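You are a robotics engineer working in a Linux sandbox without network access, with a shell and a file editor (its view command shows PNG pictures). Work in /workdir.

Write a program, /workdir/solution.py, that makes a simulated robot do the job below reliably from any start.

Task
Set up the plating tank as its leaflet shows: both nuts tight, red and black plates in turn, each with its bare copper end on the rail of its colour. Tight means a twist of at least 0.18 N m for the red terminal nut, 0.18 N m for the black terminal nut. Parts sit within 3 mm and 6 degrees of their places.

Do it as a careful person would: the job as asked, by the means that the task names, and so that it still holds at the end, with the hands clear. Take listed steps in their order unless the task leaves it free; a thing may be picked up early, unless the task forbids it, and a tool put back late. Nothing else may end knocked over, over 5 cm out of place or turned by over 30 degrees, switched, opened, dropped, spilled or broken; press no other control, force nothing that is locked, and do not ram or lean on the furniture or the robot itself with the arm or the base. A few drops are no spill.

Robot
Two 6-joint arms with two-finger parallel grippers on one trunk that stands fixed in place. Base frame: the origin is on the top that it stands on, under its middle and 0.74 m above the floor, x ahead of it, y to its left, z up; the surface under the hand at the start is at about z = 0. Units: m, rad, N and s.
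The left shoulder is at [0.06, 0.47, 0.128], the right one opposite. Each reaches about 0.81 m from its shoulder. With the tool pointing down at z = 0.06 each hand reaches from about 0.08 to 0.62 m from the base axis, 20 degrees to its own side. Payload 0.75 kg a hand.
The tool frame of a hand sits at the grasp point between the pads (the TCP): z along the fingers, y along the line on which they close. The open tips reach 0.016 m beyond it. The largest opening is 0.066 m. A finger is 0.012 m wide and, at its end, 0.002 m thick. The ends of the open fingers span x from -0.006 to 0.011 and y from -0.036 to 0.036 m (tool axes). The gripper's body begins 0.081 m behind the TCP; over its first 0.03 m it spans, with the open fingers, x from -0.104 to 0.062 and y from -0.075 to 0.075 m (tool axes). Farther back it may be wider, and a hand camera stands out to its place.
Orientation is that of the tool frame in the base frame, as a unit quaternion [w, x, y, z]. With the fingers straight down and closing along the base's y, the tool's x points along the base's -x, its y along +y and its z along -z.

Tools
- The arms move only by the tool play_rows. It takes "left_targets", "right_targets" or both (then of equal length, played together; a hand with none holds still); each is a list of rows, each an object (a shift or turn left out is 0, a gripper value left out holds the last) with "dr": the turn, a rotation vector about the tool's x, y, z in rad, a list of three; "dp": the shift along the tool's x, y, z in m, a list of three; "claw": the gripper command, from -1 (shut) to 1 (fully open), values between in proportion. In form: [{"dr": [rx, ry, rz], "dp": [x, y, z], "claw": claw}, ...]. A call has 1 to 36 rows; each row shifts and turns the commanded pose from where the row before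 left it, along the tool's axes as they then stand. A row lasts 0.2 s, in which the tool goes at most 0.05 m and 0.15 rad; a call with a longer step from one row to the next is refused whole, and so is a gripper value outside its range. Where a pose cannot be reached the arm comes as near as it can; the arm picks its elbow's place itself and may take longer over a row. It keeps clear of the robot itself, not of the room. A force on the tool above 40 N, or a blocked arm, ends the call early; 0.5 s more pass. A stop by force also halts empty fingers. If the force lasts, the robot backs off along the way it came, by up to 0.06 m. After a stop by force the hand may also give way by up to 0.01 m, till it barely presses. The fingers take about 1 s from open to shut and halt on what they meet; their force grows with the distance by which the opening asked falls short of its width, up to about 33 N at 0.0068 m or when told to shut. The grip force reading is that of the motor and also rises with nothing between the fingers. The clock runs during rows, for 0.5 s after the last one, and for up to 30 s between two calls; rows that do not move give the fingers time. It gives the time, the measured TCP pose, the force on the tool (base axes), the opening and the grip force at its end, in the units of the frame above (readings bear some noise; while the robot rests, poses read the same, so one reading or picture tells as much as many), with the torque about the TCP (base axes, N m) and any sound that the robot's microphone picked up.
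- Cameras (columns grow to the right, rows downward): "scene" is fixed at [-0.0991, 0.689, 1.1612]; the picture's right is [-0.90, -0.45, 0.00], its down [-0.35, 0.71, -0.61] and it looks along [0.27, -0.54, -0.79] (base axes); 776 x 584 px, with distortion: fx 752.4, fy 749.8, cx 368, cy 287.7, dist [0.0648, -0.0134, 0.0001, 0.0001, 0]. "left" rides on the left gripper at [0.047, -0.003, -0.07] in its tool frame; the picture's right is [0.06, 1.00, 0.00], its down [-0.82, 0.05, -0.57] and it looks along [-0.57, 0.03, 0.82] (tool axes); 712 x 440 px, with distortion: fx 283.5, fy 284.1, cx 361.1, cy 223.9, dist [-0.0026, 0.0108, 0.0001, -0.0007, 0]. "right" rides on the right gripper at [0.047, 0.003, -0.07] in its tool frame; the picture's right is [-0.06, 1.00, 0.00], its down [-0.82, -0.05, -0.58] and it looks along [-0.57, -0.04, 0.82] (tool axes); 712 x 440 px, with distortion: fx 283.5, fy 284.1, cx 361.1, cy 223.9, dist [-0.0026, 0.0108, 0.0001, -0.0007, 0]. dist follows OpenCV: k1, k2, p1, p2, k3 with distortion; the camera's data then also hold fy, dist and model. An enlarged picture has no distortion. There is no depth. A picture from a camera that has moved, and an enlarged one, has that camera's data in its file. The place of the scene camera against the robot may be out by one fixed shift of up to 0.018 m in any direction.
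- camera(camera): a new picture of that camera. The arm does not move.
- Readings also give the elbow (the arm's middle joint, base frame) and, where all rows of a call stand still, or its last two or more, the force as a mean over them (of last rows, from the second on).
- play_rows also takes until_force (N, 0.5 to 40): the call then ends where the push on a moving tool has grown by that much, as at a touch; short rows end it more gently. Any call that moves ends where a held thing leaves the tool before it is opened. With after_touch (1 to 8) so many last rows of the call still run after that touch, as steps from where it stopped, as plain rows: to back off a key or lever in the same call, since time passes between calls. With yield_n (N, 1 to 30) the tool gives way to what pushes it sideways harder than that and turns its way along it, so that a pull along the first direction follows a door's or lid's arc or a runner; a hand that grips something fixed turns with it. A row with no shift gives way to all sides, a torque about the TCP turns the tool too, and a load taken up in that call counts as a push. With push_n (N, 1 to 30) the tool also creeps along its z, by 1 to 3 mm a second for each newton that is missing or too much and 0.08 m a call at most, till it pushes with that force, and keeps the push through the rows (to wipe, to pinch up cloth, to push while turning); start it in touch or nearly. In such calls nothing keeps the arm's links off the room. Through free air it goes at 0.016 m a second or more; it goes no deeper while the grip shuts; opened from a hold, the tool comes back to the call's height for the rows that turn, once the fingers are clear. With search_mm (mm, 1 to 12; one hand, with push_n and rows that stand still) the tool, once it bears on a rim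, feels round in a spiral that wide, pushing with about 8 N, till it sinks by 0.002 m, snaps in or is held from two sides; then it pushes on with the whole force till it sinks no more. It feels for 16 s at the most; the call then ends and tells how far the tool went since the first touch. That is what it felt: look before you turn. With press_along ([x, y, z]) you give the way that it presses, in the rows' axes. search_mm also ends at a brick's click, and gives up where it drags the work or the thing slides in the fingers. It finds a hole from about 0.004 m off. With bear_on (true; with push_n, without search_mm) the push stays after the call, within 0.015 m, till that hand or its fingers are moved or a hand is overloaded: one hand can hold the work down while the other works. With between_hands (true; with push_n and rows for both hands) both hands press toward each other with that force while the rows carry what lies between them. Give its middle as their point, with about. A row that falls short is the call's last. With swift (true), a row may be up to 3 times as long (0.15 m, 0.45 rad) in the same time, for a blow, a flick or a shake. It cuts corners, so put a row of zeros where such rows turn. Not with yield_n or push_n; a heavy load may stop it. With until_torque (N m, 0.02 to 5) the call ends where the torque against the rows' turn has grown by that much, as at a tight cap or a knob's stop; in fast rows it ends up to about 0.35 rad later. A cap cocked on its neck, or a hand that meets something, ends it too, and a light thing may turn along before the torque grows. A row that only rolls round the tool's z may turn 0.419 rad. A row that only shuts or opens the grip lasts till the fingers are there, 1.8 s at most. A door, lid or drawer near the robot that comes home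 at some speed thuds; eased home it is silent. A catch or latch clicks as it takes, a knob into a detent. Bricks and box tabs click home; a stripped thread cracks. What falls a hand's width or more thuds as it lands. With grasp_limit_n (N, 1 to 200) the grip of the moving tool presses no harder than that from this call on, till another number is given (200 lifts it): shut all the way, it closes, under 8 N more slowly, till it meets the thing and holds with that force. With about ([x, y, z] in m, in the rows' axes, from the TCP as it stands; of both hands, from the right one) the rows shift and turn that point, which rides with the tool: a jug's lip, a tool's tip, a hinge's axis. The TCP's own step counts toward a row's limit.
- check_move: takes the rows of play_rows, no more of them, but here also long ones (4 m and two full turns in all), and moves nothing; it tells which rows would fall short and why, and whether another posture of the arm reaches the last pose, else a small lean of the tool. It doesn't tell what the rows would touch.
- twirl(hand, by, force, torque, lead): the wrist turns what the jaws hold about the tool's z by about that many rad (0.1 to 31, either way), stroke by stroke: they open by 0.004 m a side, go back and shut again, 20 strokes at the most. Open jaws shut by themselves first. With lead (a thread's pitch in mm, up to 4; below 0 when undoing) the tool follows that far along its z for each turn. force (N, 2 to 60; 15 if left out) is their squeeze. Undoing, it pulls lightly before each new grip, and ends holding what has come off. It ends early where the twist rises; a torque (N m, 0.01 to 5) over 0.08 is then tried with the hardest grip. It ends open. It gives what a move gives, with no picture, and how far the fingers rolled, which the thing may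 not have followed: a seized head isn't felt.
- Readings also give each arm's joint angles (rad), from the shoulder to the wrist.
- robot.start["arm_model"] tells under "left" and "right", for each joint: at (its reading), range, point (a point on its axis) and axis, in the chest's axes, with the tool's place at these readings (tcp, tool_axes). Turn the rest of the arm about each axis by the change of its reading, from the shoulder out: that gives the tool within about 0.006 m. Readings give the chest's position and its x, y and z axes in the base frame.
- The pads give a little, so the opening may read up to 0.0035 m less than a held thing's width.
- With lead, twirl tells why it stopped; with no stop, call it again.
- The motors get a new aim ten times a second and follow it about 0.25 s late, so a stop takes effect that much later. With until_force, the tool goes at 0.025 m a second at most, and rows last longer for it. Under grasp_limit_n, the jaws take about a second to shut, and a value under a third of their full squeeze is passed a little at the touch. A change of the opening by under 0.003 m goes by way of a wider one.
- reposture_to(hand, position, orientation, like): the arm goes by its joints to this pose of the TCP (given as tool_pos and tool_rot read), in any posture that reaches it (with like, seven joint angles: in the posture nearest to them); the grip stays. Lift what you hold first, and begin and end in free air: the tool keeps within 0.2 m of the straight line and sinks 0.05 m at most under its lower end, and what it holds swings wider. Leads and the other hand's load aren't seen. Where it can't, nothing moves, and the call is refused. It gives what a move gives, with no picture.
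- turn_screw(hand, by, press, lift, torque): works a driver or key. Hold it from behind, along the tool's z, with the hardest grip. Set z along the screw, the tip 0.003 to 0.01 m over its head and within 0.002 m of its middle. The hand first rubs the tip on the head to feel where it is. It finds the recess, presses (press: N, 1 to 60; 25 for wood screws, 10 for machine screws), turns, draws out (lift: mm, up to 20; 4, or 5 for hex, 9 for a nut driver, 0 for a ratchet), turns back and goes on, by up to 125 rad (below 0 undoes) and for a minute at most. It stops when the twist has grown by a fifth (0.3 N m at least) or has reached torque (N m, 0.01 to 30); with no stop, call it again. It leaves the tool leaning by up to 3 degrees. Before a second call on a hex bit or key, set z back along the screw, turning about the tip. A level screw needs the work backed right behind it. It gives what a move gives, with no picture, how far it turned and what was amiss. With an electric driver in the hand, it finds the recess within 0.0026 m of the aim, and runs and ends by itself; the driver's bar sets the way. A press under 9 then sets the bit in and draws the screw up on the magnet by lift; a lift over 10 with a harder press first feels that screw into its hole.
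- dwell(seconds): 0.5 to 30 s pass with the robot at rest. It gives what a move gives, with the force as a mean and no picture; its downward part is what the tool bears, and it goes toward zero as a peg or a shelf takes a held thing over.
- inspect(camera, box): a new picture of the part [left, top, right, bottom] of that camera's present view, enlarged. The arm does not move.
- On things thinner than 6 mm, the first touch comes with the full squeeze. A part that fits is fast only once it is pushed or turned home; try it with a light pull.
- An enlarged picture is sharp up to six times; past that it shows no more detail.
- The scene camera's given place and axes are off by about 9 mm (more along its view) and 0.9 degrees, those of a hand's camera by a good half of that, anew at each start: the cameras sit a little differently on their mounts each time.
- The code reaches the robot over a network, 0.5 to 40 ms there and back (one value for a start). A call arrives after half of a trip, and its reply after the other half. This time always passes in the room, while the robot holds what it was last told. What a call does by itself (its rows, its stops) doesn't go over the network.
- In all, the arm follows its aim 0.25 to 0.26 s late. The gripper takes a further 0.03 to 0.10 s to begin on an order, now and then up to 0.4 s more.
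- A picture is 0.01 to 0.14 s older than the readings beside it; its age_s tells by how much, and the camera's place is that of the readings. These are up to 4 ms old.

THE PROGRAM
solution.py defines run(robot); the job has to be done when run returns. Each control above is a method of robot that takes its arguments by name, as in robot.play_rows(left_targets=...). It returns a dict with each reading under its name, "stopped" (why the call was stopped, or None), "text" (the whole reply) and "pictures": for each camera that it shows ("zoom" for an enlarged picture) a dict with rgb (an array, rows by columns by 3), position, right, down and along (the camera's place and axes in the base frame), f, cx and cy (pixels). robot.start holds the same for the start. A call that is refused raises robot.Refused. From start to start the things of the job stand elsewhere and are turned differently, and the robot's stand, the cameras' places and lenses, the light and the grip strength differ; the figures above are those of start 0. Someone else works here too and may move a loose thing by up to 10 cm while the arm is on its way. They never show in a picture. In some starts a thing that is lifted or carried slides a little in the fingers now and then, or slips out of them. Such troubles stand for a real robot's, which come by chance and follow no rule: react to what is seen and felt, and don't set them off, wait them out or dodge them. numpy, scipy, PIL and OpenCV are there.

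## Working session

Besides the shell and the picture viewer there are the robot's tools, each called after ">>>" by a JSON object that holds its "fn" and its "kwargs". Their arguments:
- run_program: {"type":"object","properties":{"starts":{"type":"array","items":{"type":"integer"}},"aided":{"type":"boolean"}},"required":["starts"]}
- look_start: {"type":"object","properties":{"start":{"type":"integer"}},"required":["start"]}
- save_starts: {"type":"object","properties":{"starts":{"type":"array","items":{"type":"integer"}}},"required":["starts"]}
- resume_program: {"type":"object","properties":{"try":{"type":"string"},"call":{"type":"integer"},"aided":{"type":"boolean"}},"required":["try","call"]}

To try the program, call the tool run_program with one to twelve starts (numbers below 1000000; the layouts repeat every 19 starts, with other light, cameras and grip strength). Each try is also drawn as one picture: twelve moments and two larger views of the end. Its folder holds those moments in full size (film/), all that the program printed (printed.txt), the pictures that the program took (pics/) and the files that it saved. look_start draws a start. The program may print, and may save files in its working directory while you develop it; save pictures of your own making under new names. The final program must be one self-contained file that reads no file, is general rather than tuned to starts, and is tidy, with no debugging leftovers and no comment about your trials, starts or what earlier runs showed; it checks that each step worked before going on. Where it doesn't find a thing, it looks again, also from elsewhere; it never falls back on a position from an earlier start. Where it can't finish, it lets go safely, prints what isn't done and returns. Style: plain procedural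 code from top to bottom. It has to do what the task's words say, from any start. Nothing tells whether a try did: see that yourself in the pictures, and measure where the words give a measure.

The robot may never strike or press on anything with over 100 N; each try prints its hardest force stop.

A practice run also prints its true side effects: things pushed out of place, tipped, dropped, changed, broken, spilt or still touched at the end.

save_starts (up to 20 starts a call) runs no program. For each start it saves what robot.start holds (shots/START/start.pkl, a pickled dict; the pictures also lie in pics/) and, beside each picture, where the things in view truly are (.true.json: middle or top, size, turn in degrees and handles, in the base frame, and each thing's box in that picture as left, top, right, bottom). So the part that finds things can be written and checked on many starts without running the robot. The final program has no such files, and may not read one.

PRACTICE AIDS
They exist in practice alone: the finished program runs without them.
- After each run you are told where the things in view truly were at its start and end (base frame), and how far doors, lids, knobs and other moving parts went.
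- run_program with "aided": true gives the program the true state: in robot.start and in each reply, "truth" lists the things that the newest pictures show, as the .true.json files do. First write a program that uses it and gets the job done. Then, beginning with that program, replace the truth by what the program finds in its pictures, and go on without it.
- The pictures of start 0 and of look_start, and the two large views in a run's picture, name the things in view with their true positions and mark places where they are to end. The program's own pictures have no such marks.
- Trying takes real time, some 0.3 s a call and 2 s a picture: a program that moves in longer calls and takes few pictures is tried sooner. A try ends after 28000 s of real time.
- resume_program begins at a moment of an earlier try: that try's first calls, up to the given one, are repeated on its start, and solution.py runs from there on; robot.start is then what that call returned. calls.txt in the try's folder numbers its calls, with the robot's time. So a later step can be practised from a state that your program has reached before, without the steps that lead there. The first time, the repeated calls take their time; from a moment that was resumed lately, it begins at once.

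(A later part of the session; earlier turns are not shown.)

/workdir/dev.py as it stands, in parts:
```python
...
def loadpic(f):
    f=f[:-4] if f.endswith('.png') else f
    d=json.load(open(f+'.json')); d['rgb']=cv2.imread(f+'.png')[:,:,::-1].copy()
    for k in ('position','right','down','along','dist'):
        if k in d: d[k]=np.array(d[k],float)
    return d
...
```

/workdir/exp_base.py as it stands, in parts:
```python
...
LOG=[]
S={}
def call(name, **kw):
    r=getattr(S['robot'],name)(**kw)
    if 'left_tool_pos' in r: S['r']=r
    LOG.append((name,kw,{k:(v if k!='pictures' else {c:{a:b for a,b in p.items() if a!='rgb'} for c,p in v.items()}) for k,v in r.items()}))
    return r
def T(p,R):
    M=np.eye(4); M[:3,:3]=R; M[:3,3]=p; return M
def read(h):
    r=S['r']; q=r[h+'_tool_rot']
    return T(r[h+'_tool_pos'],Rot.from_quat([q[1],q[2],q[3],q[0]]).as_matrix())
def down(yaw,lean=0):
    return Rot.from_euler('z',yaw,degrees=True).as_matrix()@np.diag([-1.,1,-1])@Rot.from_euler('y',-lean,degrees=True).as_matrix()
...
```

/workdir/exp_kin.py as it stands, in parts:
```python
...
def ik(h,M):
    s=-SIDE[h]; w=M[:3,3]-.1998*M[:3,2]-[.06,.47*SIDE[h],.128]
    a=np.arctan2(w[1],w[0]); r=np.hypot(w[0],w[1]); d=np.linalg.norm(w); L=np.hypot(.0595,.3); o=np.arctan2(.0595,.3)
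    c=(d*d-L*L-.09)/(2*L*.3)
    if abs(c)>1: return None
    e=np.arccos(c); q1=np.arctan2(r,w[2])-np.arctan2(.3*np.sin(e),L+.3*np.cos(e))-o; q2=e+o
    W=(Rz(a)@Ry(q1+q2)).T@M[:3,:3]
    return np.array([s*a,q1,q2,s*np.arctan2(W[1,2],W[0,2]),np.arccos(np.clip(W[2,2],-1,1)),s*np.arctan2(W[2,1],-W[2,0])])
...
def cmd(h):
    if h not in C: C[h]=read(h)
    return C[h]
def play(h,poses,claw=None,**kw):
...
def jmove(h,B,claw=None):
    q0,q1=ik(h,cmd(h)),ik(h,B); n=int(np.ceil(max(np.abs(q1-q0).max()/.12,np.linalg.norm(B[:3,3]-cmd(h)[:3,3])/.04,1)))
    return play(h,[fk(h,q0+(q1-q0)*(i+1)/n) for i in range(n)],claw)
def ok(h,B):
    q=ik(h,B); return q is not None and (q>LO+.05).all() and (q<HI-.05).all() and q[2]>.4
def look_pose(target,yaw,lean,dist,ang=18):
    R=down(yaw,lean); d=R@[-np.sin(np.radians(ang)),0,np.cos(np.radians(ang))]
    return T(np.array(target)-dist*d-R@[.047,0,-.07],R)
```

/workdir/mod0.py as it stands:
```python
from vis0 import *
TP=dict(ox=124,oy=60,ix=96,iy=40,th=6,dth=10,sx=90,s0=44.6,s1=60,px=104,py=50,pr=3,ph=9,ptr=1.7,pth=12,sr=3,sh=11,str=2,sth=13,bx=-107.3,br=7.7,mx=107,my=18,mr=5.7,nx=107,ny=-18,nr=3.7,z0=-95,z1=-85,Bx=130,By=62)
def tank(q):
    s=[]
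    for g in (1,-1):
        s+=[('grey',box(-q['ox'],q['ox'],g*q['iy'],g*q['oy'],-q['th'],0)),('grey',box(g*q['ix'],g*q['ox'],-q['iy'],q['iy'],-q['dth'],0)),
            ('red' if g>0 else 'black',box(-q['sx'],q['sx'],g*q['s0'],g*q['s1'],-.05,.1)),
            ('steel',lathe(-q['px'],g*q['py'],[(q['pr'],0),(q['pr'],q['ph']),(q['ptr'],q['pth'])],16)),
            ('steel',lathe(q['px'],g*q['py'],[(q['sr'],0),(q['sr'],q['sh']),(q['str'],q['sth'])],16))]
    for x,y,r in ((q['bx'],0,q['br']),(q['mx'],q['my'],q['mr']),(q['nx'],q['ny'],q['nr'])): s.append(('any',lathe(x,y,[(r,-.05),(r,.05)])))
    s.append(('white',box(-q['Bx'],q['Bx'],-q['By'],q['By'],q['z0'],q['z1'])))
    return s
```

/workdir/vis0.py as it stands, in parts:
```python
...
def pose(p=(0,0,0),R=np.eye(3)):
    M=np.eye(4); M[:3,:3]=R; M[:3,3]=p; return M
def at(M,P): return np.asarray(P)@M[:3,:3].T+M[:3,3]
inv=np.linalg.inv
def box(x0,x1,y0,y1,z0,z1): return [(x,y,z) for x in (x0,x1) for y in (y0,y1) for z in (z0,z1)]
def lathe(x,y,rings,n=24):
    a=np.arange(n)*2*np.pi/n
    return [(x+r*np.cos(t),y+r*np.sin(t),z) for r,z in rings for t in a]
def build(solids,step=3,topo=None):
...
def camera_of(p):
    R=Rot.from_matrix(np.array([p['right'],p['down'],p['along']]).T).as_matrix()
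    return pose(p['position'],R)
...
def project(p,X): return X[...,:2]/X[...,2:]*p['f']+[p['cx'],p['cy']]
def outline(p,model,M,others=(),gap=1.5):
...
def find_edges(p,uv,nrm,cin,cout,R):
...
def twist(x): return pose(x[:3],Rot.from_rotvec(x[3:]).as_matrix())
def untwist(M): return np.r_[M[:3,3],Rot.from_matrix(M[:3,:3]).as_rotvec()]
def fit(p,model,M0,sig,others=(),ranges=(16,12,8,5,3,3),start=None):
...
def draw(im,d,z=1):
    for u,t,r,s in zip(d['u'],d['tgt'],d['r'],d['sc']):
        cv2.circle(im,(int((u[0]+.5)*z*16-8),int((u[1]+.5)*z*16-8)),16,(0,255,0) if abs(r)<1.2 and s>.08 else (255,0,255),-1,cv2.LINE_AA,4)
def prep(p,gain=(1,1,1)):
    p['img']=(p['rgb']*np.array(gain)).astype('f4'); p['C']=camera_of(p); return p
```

View /workdir/v/a.png

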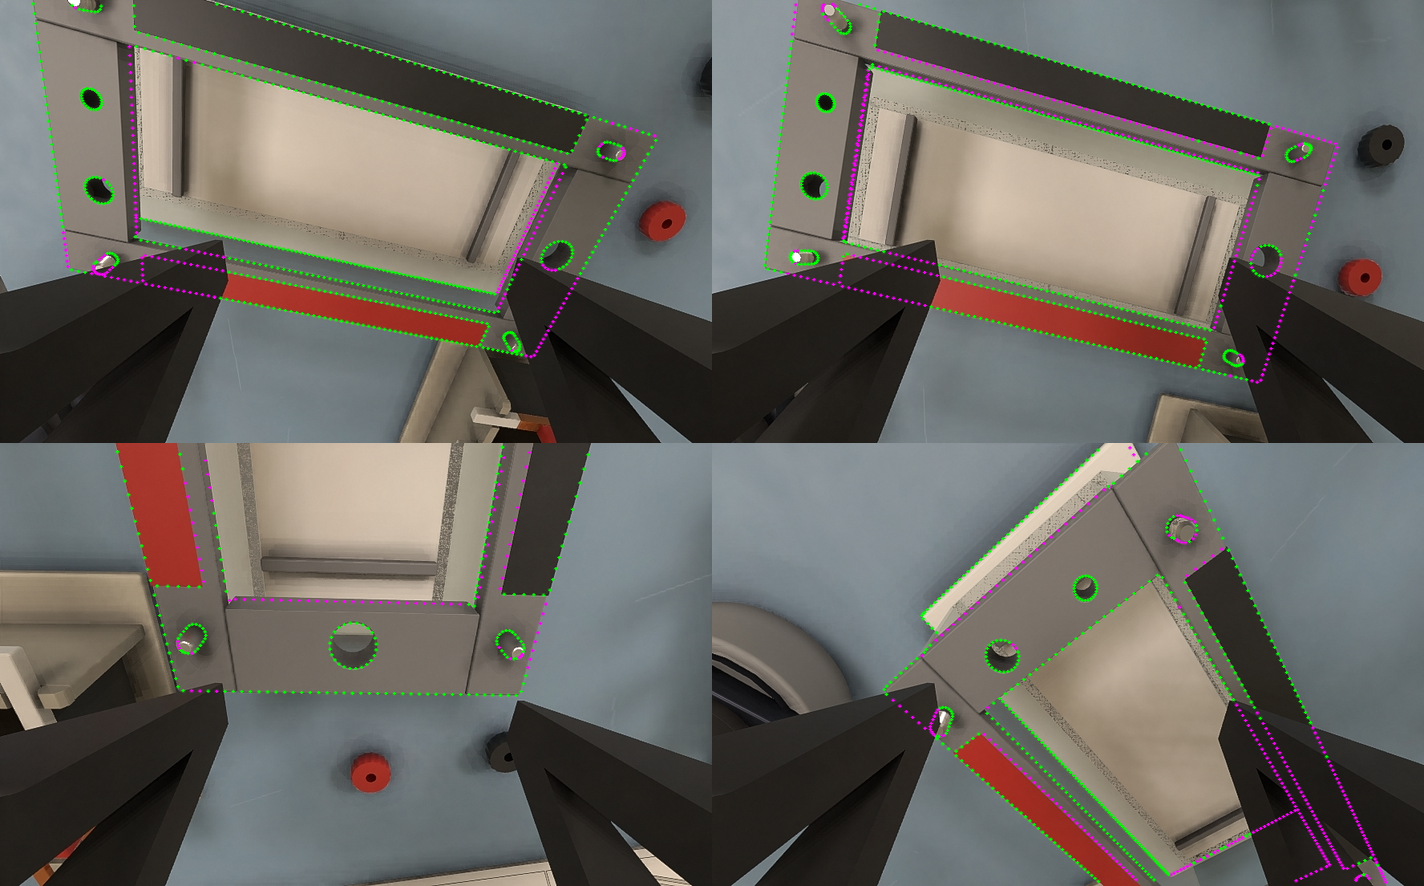

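```bash
cd /workdir; cat > ba.py <<'EOF'
from dev import *
from vis0 import *
def adjust(fn,q,free,views,ranges=(8,6,4,3,3),step=3,sig=3.,psig=[.02]*3+[.2]*3,verbose=True):
    "views: list of dict(p=,M=,others=, kw=) ; fn(q,**kw)"
    q=dict(q); q0=dict(q); n=len(free)
    for v in views: v.setdefault('M0',v['M'].copy())
    for R in ranges:
        data=[];cache={}
        for v in views:
            kw=v.get('kw',{}); key=str(kw)
            if key not in cache:
                m=build(fn(q,**kw),step); dP=[]
                for k in free:
                    q2=dict(q); q2[k]+=.01; dP.append((build(fn(q2,**kw),topo=m)-m['P'])/.01)
                cache[key]=m,np.stack(dP,-1)
            m,dP=cache[key]
            p=v['p']; i,nrm,cin,cout=outline(p,m,v['M'],v.get('others',())); uv=project(p,at(v['M'],m['P'][i]))
            off,sc=find_edges(p,uv,nrm,cin,cout,R)
            data.append((m['P'][i],dP[i],nrm,uv+nrm*off[:,None],sc,np.minimum(sc/.3,1)*(sc>.04)*np.minimum(m['L'][i]/.003,1),cin))
        x=np.zeros(n)
        for it in range(8):
            N=n+6*len(views); H=np.zeros((N,N)); b=np.zeros(N); H[:n,:n]=np.eye(n)/sig**2; b[:n]=-(x+np.array([q[k]-q0[k] for k in free]))/sig**2; allr=[]
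            for k,(v,(P,dP,nrm,tgt,sc,w0,cin)) in enumerate(zip(views,data)):
                M=v['M']; p=v['p']; P=P+dP@x; X=at(M,P); u=project(p,X); r=((tgt-u)*nrm).sum(1)
                g=np.c_[nrm,-(nrm*X[:,:2]).sum(1)/X[:,2]]*p['f']/X[:,2:]@M[:3,:3]
                J=np.c_[np.einsum('ni,nik->nk',g,dP),g,np.cross(P,g)]; w=w0/(1+(r/max(.7,R/2*.75**it))**2)**2
                idx=np.r_[np.arange(n),n+6*k+np.arange(6)]; H[np.ix_(idx,idx)]+=J.T@(J*w[:,None]); b[idx]+=J.T@(w*r)
                Pr=np.diag(1/np.array(v.get('psig',psig))**2); H[np.ix_(idx[n:],idx[n:])]+=Pr; b[idx[n:]]-=Pr@untwist(inv(v['M0'])@M)
                v['d']=dict(u=u,tgt=tgt,r=r,sc=sc,cin=cin,nrm=nrm); allr.append(r[sc>.08])
            d=np.linalg.solve(H,b); x+=d[:n]
            for k,v in enumerate(views): v['M']=v['M']@twist(d[n+6*k:n+6*k+6])
        for k,dx in zip(free,x): q[k]+=dx
    sd=np.sqrt(np.diag(np.linalg.inv(H)))[:n]*.5; allr=np.concatenate(allr)
    if verbose: print('median|r|',np.median(abs(allr)).round(3),'inl',(abs(allr)<1).mean().round(2)); print(', '.join(f'{k}={q[k]:.2f}({s:.2f})' for k,s in zip(free,sd)))
    return q
def sheet(views,out,cols=2,crop=None,z=1):
    ims=[]
    for v in views:
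        im=v['p']['rgb'][:,:,::-1].copy(); im=cv2.resize(im,None,fx=z,fy=z,interpolation=cv2.INTER_CUBIC)
        if v.get('d'): draw(im,v['d'],z)
        if crop:
            c=(np.median(v['d']['u'],0)*z).astype(int); im=cv2.getRectSubPix(im,crop,(float(c[0]),float(c[1])))
        ims.append(im)
    H=max(i.shape[0] for i in ims); W=max(i.shape[1] for i in ims); ims=[np.pad(i,((0,H-i.shape[0]),(0,W-i.shape[1]),(0,0))) for i in ims]
    while len(ims)%cols: ims.append(ims[0]*0)
    cv2.imwrite(out,np.vstack([np.hstack(ims[i:i+cols]) for i in range(0,len(ims),cols)]))
def multi(p,m,M0,sig,r=.012,others=(),n=3):
    best=None
    for dx in np.linspace(-r,r,n):
      for dy in np.linspace(-r,r,n):
        M,q,d=fit(p,m,M0,sig,others,ranges=(20,12,8,5,3),start=pose([dx,dy,0])@M0)
        if best is None or q>best[1]: best=M,q,d
    return best
def Z(p,yaw): return pose(p,Rot.from_euler('z',yaw,degrees=True).as_matrix())
EOF
cat > t2.py <<'EOF'
from ba import *
from mod0 import *
po=pickle.load(open('v/tankposes.pkl','rb'))
views=[dict(p=prep(loadpic(f),(.93,1,1.06)),M=M) for f,M in po.items()]
p=prep(loadpic('runs/004_start5/pics/010_zoom'),(1.1,1.25,1.35)); M,q,d=multi(p,build(tank(TP)),inv(p['C'])@Z([.19,.135,.095],168),[.02]*3+[.02]*3,.016,n=5); print(q); views.append(dict(p=p,M=M))
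TP['dth']=14
q=adjust(tank,TP,[k for k in TP if k not in ('sx',)],views,ranges=(10,8,6,4,3,3))
sheet([views[i] for i in (11,14)],'v/a.png')
EOF
export OMP_NUM_THREADS=1 OPENBLAS_NUM_THREADS=1; time python3 t2.py
```

```text
0.7622652400957459
median|r| 0.102 inl 0.92
ox=124.01(0.03), oy=59.94(0.02), ix=96.26(0.03), iy=40.15(0.01), th=6.98(0.04), dth=15.59(0.07), s0=45.30(0.01), s1=60.34(0.02), px=104.14(0.03), py=50.12(0.02), pr=2.95(0.02), ph=7.17(0.33), ptr=1.70(0.10), pth=12.44(0.25), sr=2.91(0.03), sh=7.27(0.38), str=1.83(0.10), sth=12.46(0.25), bx=-107.14(0.04), br=7.66(0.02), mx=107.25(0.04), my=17.91(0.04), mr=5.73(0.03), nx=107.24(0.05), ny=-18.13(0.04), nr=3.71(0.03), z0=-91.26(0.93), z1=-81.49(0.12), Bx=130.28(0.06), By=62.00(0.03)
real	0m4.495s
user	0m4.321s
sys	0m0.144s
```

```bash
cd /workdir; cat >> mod0.py <<'EOF'
RP=dict(L=114,w=7,t=4,hx=104,hr=3.6,pitch=24,g=4.4,bw=7,h=13,ch=10,cg=6.5,e=86.4,ce=86.4)
def rail(q,c='black'):
    s=[('copper',box(-q['L'],q['L'],-q['w'],q['w'],0,q['t']))]
    for g in (1,-1):
        s.append(('any',lathe(g*q['hx'],0,[(q['hr'],q['t']-.05),(q['hr'],q['t']+.05)],16)))
        for k in range(4):
            a=k*q['pitch']; b=(k+1)*q['pitch']
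            prof=[(a+q['g'],q['t']),(a+q['g'],q['ch']),(a+q['cg'],q['h'])]+([(b-q['g'],q['t']),(b-q['g'],q['ch']),(b-q['cg'],q['h'])] if k<3 else [(q['e'],q['t']),(q['ce'],q['h'])])
            s.append((c,[(g*x,y,z) for x,z in prof for y in (-q['bw'],q['bw'])]))
    return s
def turned(pts,order): return [tuple(p[i] for i in order) for p in pts]
SP=dict(x=89,y=32,r=5,rx=-89,rr=4.5,c0=95,c1=120.5,cr=6.5,ctr=5,top=122)
def sparger(q):
    s=[]
    for g in (1,-1):
        s+=[('grey',turned(lathe(g*q['y'],5,[(q['r'],-q['x']-4),(q['r'],q['x']+4)],16),(2,0,1))),('grey',turned(lathe(g*q['x'],5,[(q['r'],-q['y']-4),(q['r'],q['y']+4)],16),(0,2,1)))]
    return s+[('grey',lathe(q['rx'],0,[(q['rr'],8),(q['rr'],q['c0'])],16)),('blue',lathe(q['rx'],0,[(q['cr'],q['c0']),(q['cr'],q['c1']),(q['ctr'],q['top'])]))]
PP=dict(L=62,w=4,t=6,s=-30,sw=4,tx=16,tw=4,th=26,bev=1,bx=33,bw=1.5,b=-70)
def plate(q,c='red',body=True):
    b=q['bev']
    return [('copper',box(q['s'],q['L'],-q['w'],q['w'],0,q['t'])),('white',box(-q['L'],q['s'],-q['sw'],q['sw'],0,q['t'])),
      (c,box(-q['tx'],q['tx'],-q['tw']+b/2,q['tw']-b/2,q['t'],q['th']-b/2)+box(-q['tx']+b/2,q['tx']-b/2,-q['tw'],q['tw'],q['t'],q['th']-b/2)+box(-q['tx']+b,q['tx']-b,-q['tw']+b,q['tw']-b,q['t'],q['th']))]+([('any',box(-q['bx'],q['bx'],-q['bw'],q['bw'],q['b'],0))] if body else [])
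QP=dict(r0=10,r1=7.5,r2=8,s0=7,s1=3,s2=5,c=64,bev=1.5,x0=0,x1=-55,x2=-105,top=90,bb=1)
def probes(q):
    s=[]
    for k,c in enumerate(('orange','yellow','green')):
        r=q[f'r{k}']; s+=[(c,lathe(q[f'x{k}'],0,[(r-q['bb'],q['c']),(r,q['c']+q['bb']),(r,q['top']-q['bev']),(r-q['bev'],q['top'])])),('steel',lathe(q[f'x{k}'],0,[(q[f's{k}'],q.get('hz',40)),(q[f's{k}'],q['c'])],16))]
    return s
NP=dict(r=12.8,z0=5,z1=17,hr=3.2,br=7)
def nut(q,c='red'):
    return [(c,lathe(0,0,[(q['r'],q['z0']),(q['r'],q['z1'])])),('any',lathe(0,0,[(q['hr'],q['z1']-.05),(q['hr'],q['z1']+.05)],16))]
EOF
cat > t3.py <<'EOF'
from ba import *
from mod0 import *
def pic(n,h='left'):
    p=prep(loadpic(f'runs/006_start5/pics/{n}_zoom'),(.93,1,1.06))
    if h=='left': p['C'][:3,:3]=Rot.from_rotvec(np.radians([1,-2,-1.6])).as_matrix()@p['C'][:3,:3]
    return p
def sc(n): return prep(loadpic(f'runs/004_start5/pics/{n}_zoom'),(1.1,1.25,1.35))
def gather(fn,q,items,sig=[.02]*3+[.04]*3,n=3,r=.012):
    V=[]
    for p,W,kw in items:
        M,s,d=multi(p,build(fn(q,**kw)),inv(p['C'])@W,sig,r,n=n); print(round(s,2),end=' '); V.append(dict(p=p,M=M,kw=kw,d=d))
    print(); return V
if __name__=='__main__':
  B=Z([.343,.494,.016],6); Rr=Z([.274,.581,.006],-142)@pose(R=Rot.from_euler('y',-3,degrees=True).as_matrix())
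  V=gather(rail,RP,[(pic(n),B,{}) for n in (148,151,154,159,169)]+[(pic(187),Rr,dict(c='red')),(sc('012'),B,{})],n=5,r=.014)
  adjust(rail,RP,[k for k in RP if k!='hx'],V,step=2); V1=V
  V=gather(sparger,SP,[(pic(n),Z([.315,.421,.008],6),{}) for n in (148,151,154,159,166,169)]+[(sc('012'),Z([.315,.421,.008],6),{})],n=5,r=.014)
  adjust(sparger,SP,[k for k in SP if k not in('x',)],V); V2=V
  W=Z([.398,.357,.008],6)
  V=gather(probes,QP,[(pic(n),W,{}) for n in (151,154,159,162,166,169)]+[(sc('012'),W,{})],n=5,r=.014)
  QP['hz']=42; adjust(probes,QP,[k for k in QP if k not in('x0','x2','top','hz')],V,step=2); V3=V
  sheet([V1[1],V1[5],V2[2],V3[4]],'v/a.png')
EOF
export OMP_NUM_THREADS=1 OPENBLAS_NUM_THREADS=1; time python3 t3.py
```

```text
0.85 0.88 0.87 0.82 0.81 0.67 0.81 
median|r| 0.091 inl 0.95
L=113.83(0.09), w=6.71(0.02), t=4.97(0.09), hr=3.74(0.04), pitch=24.00(0.02), g=4.62(0.02), bw=6.80(0.02), h=12.91(0.11), ch=9.93(0.13), cg=6.74(0.11), e=85.86(0.10), ce=84.57(0.10)
0.9 0.7 0.9 0.91 0.75 0.58 0.59 
median|r| 0.161 inl 0.84
y=32.19(0.01), r=5.19(0.01), rx=-89.36(0.07), rr=4.85(0.02), c0=95.50(0.25), c1=120.62(0.26), cr=7.02(0.04), ctr=5.29(0.76), top=122.88(0.85)
0.8 0.7 0.93 0.83 0.78 0.82 0.65 
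median|r| 0.164 inl 0.96
r0=9.88(0.02), r1=7.40(0.02), r2=7.89(0.02), s0=7.68(0.05), s1=3.68(0.05), s2=5.70(0.05), c=62.70(1.06), bev=-0.10(0.20), x1=-54.91(0.03), bb=-0.30(1.06)
real	0m19.200s
user	0m18.996s
sys	0m0.180s
```

View /workdir/v/a.png

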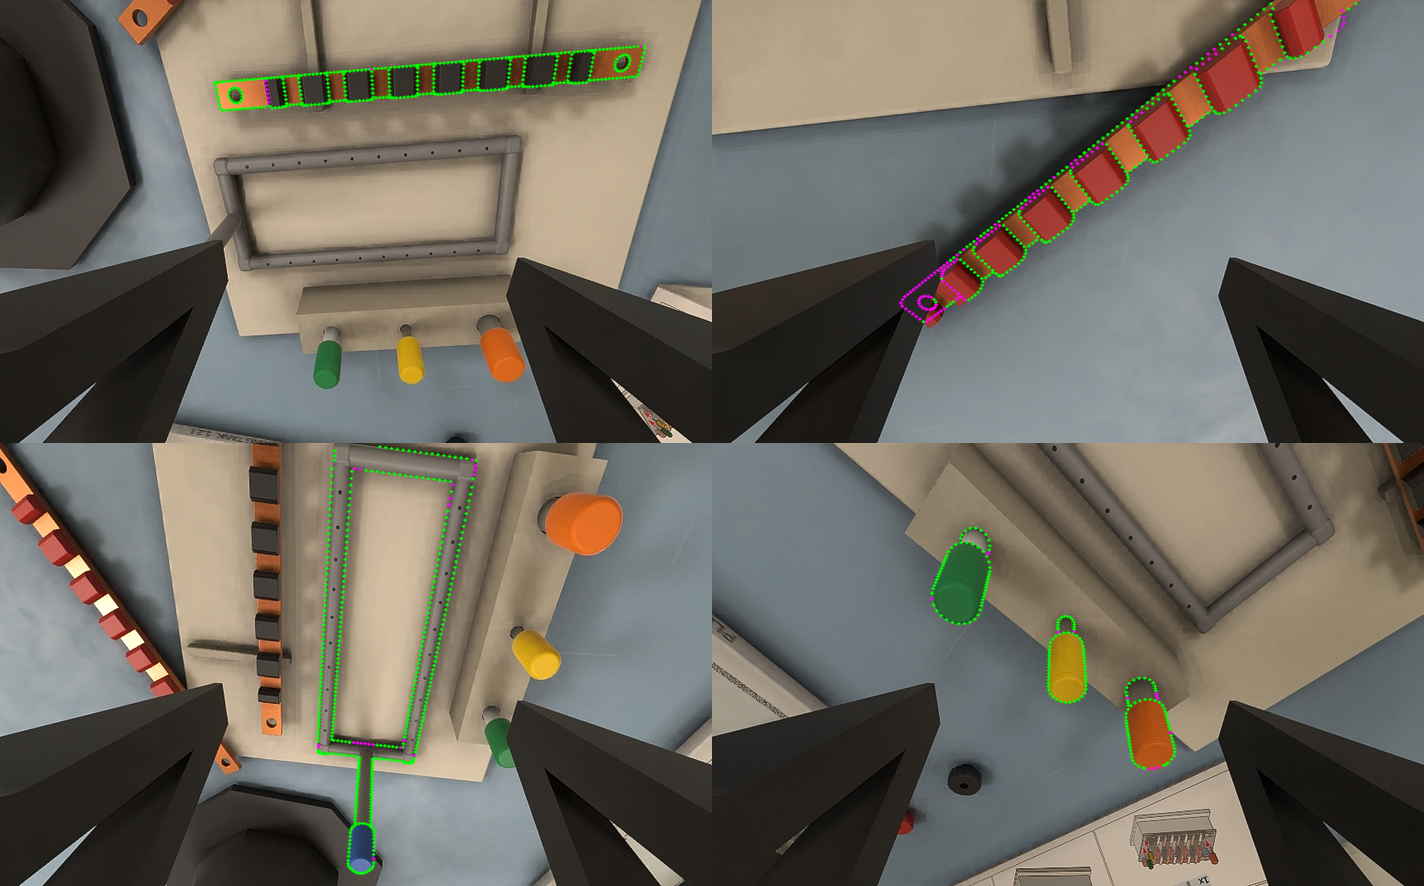

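```bash
cd /workdir; cat > e3.py <<'EOF'
def go(h,B,claw=None):
    assert ok(h,B),(h,B); jmove(h,B,claw); play(h,[B]*2)
def snap(h,tag,box=[118,0,594,294]):
    r=call('inspect',camera=h,box=box); print(tag,len(LOG)); z=r['pictures']['zoom']
    pickle.dump((z,{k:v for k,v in S['r'].items() if k!='pictures'}),open(tag+'.pkl','wb'))
def main(robot):
    go('left',T([.3,.2,.25],down(0))); go('right',T([.3,-.3,.25],down(0)))
    go('left',look_pose([.462,.283,.013],0,0,.2)); snap('left','nut0',[237,60,475,207])
    go('left',look_pose([.462,.283,.013],70,0,.19)); snap('left','nut1',[237,60,475,207])
    go('left',look_pose([.462,.283,.013],-70,0,.19)); snap('left','nut2',[237,60,475,207])
    go('left',look_pose([.462,.283,.013],-170,-15,.19)); snap('left','nut3',[237,60,475,207])
    go('left',T([.35,.35,.25],down(0))); go('left',T([.33,.66,.2],down(90,-15)))
    go('right',T([.3,-.62,.2],down(-90,-15)))
    for c in (1,.5,0,-.4,-.75,-1):
        for h in ('left','right'):
            call('play_rows',**{h+'_targets':[dict(claw=c),{},{}]}); snap(h,f'fing_{h}_{c}',[0,0,712,440])
    go('right',T([.3,-.3,.27],down(0)),1); go('right',look_pose([.3,.2,.3],90,70,.26))
    for yaw,c in ((0,-.6),(90,-.6),(90,1),(-45,1),(-180,1)):
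        go('left',T([.3,.2,.26],down(yaw)),c); play('left',[cmd('left')]*4); snap('right',f'side_{yaw}_{c}',[60,0,652,366]); snap('right',f'sidez_{yaw}_{c}',[250,20,488,167])
    go('left',T([.285,.197,.2],down(-90)),0); go('left',T([.285,.197,.125],down(-90))); snap('left','pre_probe')
    play('left',[T([.285,.197,.125-.005*i],down(-90)) for i in range(9)]); snap('left','at_probe')
    play('left',[cmd('left')]*6,-1); snap('left','got_probe'); print(S['r']['left_gripper_width'],S['r']['left_finger_force'])
    play('left',[T([.285,.197,.085+.01*i],down(-90)) for i in range(20)]); snap('left','up_probe'); snap('right','side_probe',[250,0,488,147])
    go('left',T([.3,.2,.34],down(-90))); snap('right','side_probe2',[250,60,488,207])
    go('left',look_pose([.3,-.05,.25],-90,70,.26))
    go('right',T([.272,-.184,.22],down(-10)),-.3); go('right',T([.272,-.184,.14],down(-10))); snap('right','pre_plate')
    play('right',[T([.272,-.184,.14-.005*i],down(-10)) for i in range(8)]); snap('right','at_plate')
    play('right',[cmd('right')]*6,-1); snap('right','got_plate'); print(S['r']['right_gripper_width'],S['r']['right_finger_force'])
    play('right',[T([.272,-.184,.105+.01*i],down(-10)) for i in range(14)]); snap('right','up_plate')
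    go('right',T([.3,-.05,.3],down(0))); snap('left','side_plate',[178,0,534,220]);snap('right','up_plate2')
    go('right',T([.3,-.05,.3],down(70))); snap('left','side_plate2',[178,0,534,220])
EOF
cat exp_base.py exp_kin.py e3.py > solution.py; python3 -c "
exec(open('solution.py').read())
for h,B in [('right',look_pose([.3,.2,.3],90,70,.26)),('left',look_pose([.3,-.05,.25],-90,70,.26)),('left',look_pose([.462,.283,.013],-170,-15,.19)),('left',T([.33,.66,.2],down(90,-15))),('right',T([.3,-.62,.2],down(-90,-15))),('left',T([.3,.2,.26],down(-180))),('right',T([.3,-.05,.3],down(70))),('left',T([.3,.2,.34],down(-90)))]: print(ok(h,B),ik(h,B),B[:3,3])
"
```

```text
True [ 0.9029  0.0975  1.5505  1.1167  0.7044 -1.2646] [0.3    0.022  0.3293]
True [ 0.5713 -0.2025  2.0647  1.345   0.946  -1.6856] [0.3    0.128  0.2793]
True [ 0.5373  0.1568  1.7506 -0.197   1.0426 -2.3466] [0.4449 0.28   0.123 ]
True [-0.7302  0.0161  1.6683  0.1944  1.6328  0.8356] [0.33 0.66 0.2 ]
True [-0.6989 -0.1427  1.8486  0.1996  1.6057  0.8618] [ 0.3  -0.62  0.2 ]
True [ 0.8442  0.0117  1.4505 -0.      1.6794 -2.2974] [0.3  0.2  0.26]
False None [ 0.3  -0.05  0.3 ]
True [ 0.8442  0.0875  1.0785 -0.      1.9756 -0.7266] [0.3  0.2  0.34]
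```

```bash
cd /workdir; python3 - <<'EOF'
s=open('e3.py').read()
s=s.replace("    go('left',look_pose([.3,-.05,.25],-90,70,.26))\n","    go('right',T([.3,-.25,.27],down(0))); go('left',look_pose([.27,-.12,.23],-90,70,.26))\n").replace("T([.3,-.05,.3],down(0))","T([.27,-.12,.28],down(0))").replace("T([.3,-.05,.3],down(70))","T([.27,-.12,.28],down(70))")
open('e3.py','w').write(s)
EOF
cat exp_base.py exp_kin.py e3.py > solution.py
```

```text
(no output)
```

>>> {"fn": "run_program", "kwargs": {"starts": [11], "aided": true}}

```text
start 11: the program ran to its end; ended at 140 s after 112 calls; force stops 0; side effects: pt anode is still touched; pt thermometer is still touched; picture: runs/007_start11/film.png
truly, at the start (base frame, m): plating tank middle [0.244, 0.0, 0.054], turned -82.0 degrees; air sparger middle [0.265, 0.27, 0.069], turned -1.0 degrees; red bus rail middle [0.317, 0.484, 0.011], turned 81.0 degrees; black bus rail middle [0.431, 0.335, 0.017], turned 0.0 degrees; anode plate middle [0.272, -0.184, 0.062], turned -100.0 degrees; cathode plate middle [0.25, -0.31, 0.062], turned -100.0 degrees; anode plate middle [0.267, -0.216, 0.062], turned -100.0 degrees; cathode plate middle [0.245, -0.342, 0.062], turned -100.0 degrees; anode plate middle [0.261, -0.247, 0.062], turned -100.0 degrees; cathode plate middle [0.239, -0.373, 0.062], turned -100.0 degrees; anode plate middle [0.256, -0.279, 0.062], turned -100.0 degrees; immersion heater middle [0.339, 0.196, 0.053], turned -91.0 degrees; stem thermometer middle [0.285, 0.197, 0.053], turned -91.0 degrees; reference probe middle [0.235, 0.198, 0.053], turned -91.0 degrees; red terminal nut middle [0.462, 0.283, 0.013], turned 89.0 degrees; black terminal nut middle [0.391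, -0.141, 0.009], turned -124.0 degrees
truly, at the end (base frame, m): plating tank middle [0.244, 0.0, 0.054], turned -82.0 degrees; air sparger middle [0.261, 0.271, 0.069], turned -2.0 degrees; red bus rail middle [0.316, 0.484, 0.011], turned 81.0 degrees; black bus rail middle [0.431, 0.335, 0.017], turned 1.0 degrees; anode plate middle [0.267, -0.116, 0.234], turned -19.0 degrees; cathode plate middle [0.251, -0.309, 0.062], turned -100.0 degrees; anode plate middle [0.267, -0.215, 0.062], turned -100.0 degrees; cathode plate middle [0.245, -0.341, 0.062], turned -100.0 degrees; anode plate middle [0.261, -0.246, 0.062], turned -100.0 degrees; cathode plate middle [0.24, -0.372, 0.062], turned -100.0 degrees; anode plate middle [0.256, -0.278, 0.062], turned -100.0 degrees; immersion heater middle [0.334, 0.196, 0.053], turned -92.0 degrees; stem thermometer middle [0.279, 0.027, 0.262], turned -86.0 degrees; reference probe middle [0.229, 0.2, 0.053], turned -92.0 degrees; red terminal nut middle [0.462, 0.283, 0.013], turned 89.0 degrees; black terminal nut middle [0.391, -0.141, 0.009], turned -124.0 degrees
nut0 8
nut1 11
nut2 14
nut3 17
fing_left_1 25
fing_right_1 27
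fing_left_0.5 29
fing_right_0.5 31
fing_left_0 33
fing_right_0 35
fing_left_-0.4 37
fing_right_-0.4 39
fing_left_-0.75 41
fing_right_-0.75 43
fing_left_-1 45
fing_right_-1 47
side_0_-0.6 55
sidez_0_-0.6 56
side_90_-0.6 60
sidez_90_-0.6 61
side_90_1 65
sidez_90_1 66
side_-45_1 70
sidez_-45_1 71
side_-180_1 75
sidez_-180_1 76
pre_probe 81
at_probe 83
got_probe 85
0.0136 31.6
up_probe 87
side_probe 88
side_probe2 91
pre_plate 100
at_plate 102
got_plate 104
0.0074 30.9
up_plate 106
side_plate 109
up_plate2 110
side_plate2 113
```

```bash
cd /workdir; D=$(ls -d runs/* | tail -1); cat > pm.py <<'EOF'
import sys,pickle,cv2,numpy as np
out,cols,w,D=sys.argv[1],int(sys.argv[2]),int(sys.argv[3]),sys.argv[4]
ims=[]
for t in sys.argv[5:]:
    im=pickle.load(open(f'{D}/{t}.pkl','rb'))[0]['rgb'][:,:,::-1]; im=cv2.resize(im,(w,w*440//712),interpolation=cv2.INTER_AREA); cv2.putText(im,t,(4,14),0,.45,(0,255,255),1); ims.append(im)
while len(ims)%cols: ims.append(ims[0]*0)
cv2.imwrite(out,np.vstack([np.hstack(ims[i:i+cols]) for i in range(0,len(ims),cols)]))
EOF
python3 pm.py v/a.png 3 600 $D nut0 nut1 nut3 side_0_-0.6 side_90_-0.6 side_90_1 sidez_0_-0.6 sidez_90_-0.6 side_-45_1; python3 pm.py v/b.png 3 600 $D at_probe up_probe side_probe2 pre_plate got_plate up_plate2 side_plate side_plate2 nut2
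```

```text
(no output)
```

View /workdir/v/a.png

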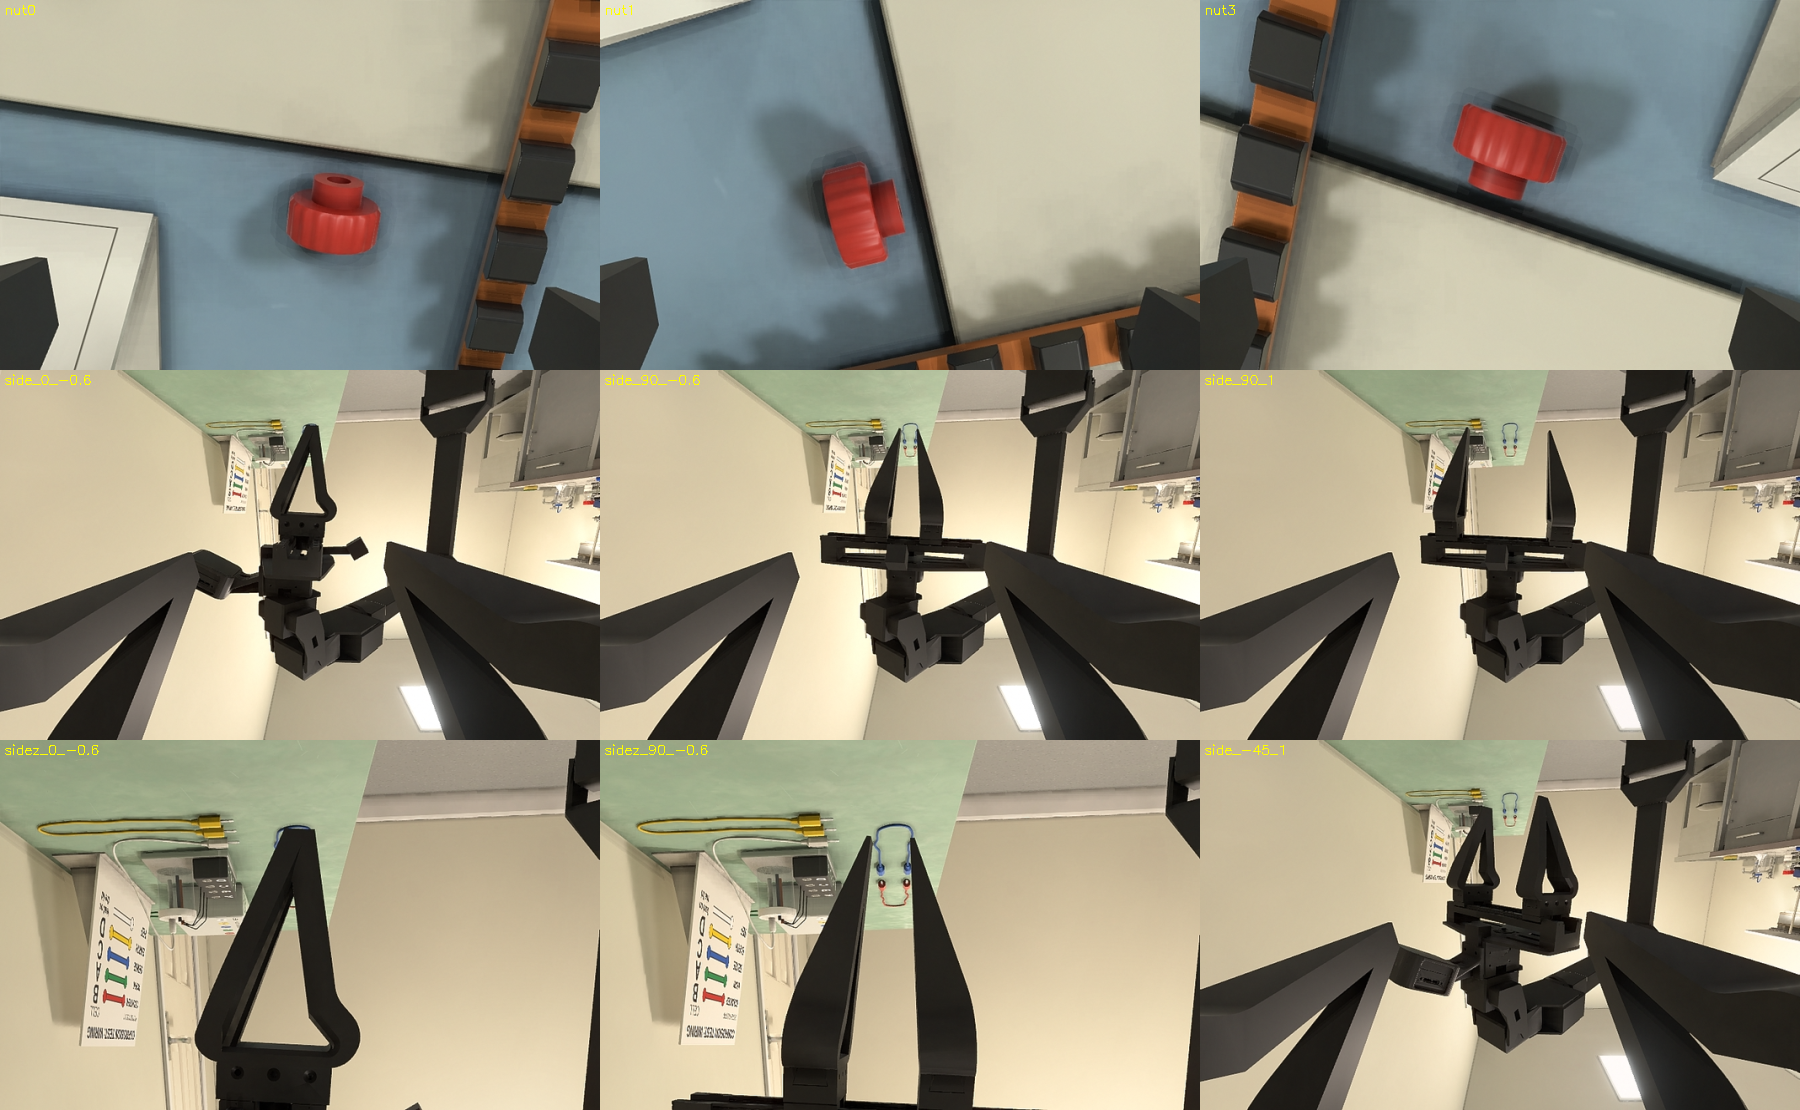

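View /workdir/v/b.png

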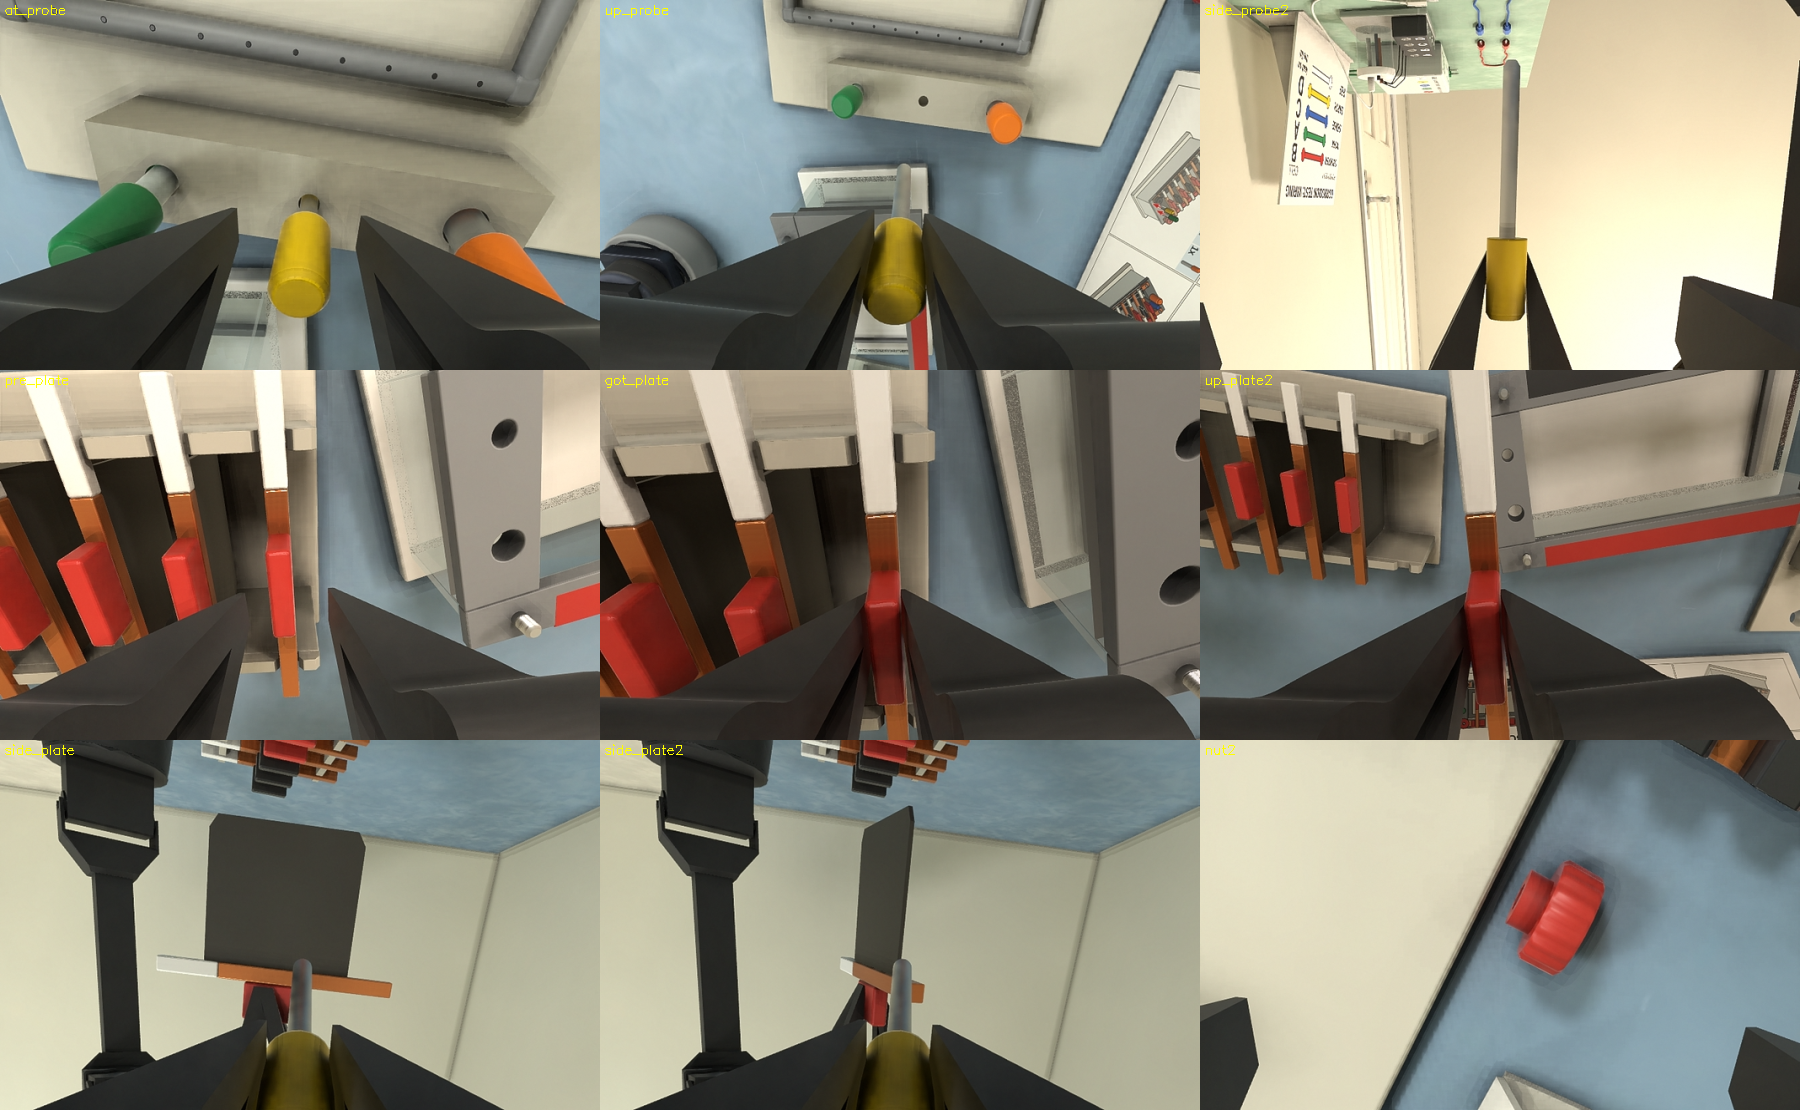

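```bash
cd /workdir; cat > t4.py <<'EOF'
from ba import *
D='runs/007_start11/'
def tool(r,h):
    q=r[h+'_tool_rot']; return pose(r[h+'_tool_pos'],Rot.from_quat([q[1],q[2],q[3],q[0]]).as_matrix())
def grid(tag,ax,res=4,hx=120,z0=30,z1=-190):
    p,r=pickle.load(open(D+tag+'.pkl','rb')); Tl=tool(r,'left'); print(tag,r['left_gripper_width'])
    U,V=np.meshgrid(np.arange(-hx*res,hx*res)/res/1000,np.arange(z1*res,z0*res)/res/1000)
    P=np.zeros(U.shape+(3,)); P[...,ax]=U; P[...,2]=V
    uv=project(p,at(inv(camera_of(p))@Tl,P)); im=cv2.remap(p['rgb'][:,:,::-1].copy(),uv.astype('f4'),None,cv2.INTER_CUBIC)
    im=(255*(im/255.)**.55).astype('u1'); o=im.copy()
    for x in range(-hx,hx,10): cv2.line(o,((x+hx)*res,0),((x+hx)*res,5000),(255,0,0) if x%50==0 else (0,160,255),1)
    for z in range(z1,z0,10): cv2.line(o,(0,(z-z1)*res),(5000,(z-z1)*res),(255,0,0) if z%50==0 else (0,160,255),1)
    return cv2.addWeighted(o,.4,im,.6,0)
if __name__=='__main__':
    cv2.imwrite('v/a.png',np.hstack([grid('side_0_-0.6',0),grid('side_90_1',1,hx=100)]))
    cv2.imwrite('v/b.png',np.hstack([grid('sidez_0_-0.6',0,8,50,30,-70),grid('sidez_90_-0.6',1,8,50,30,-70)]))
EOF
python3 t4.py; python3 pm.py v/c.png 2 712 runs/007_start11 fing_left_1 fing_left_0 fing_left_-0.4 fing_right_-0.75; python3 -c "
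import cv2;im=cv2.imread('v/c.png');cv2.imwrite('v/c.png',(255*(im/255.)**.6).astype('u1'))"
```

```text
side_0_-0.6 0.0126
side_90_1 0.0657
sidez_0_-0.6 0.0126
sidez_90_-0.6 0.0126
```

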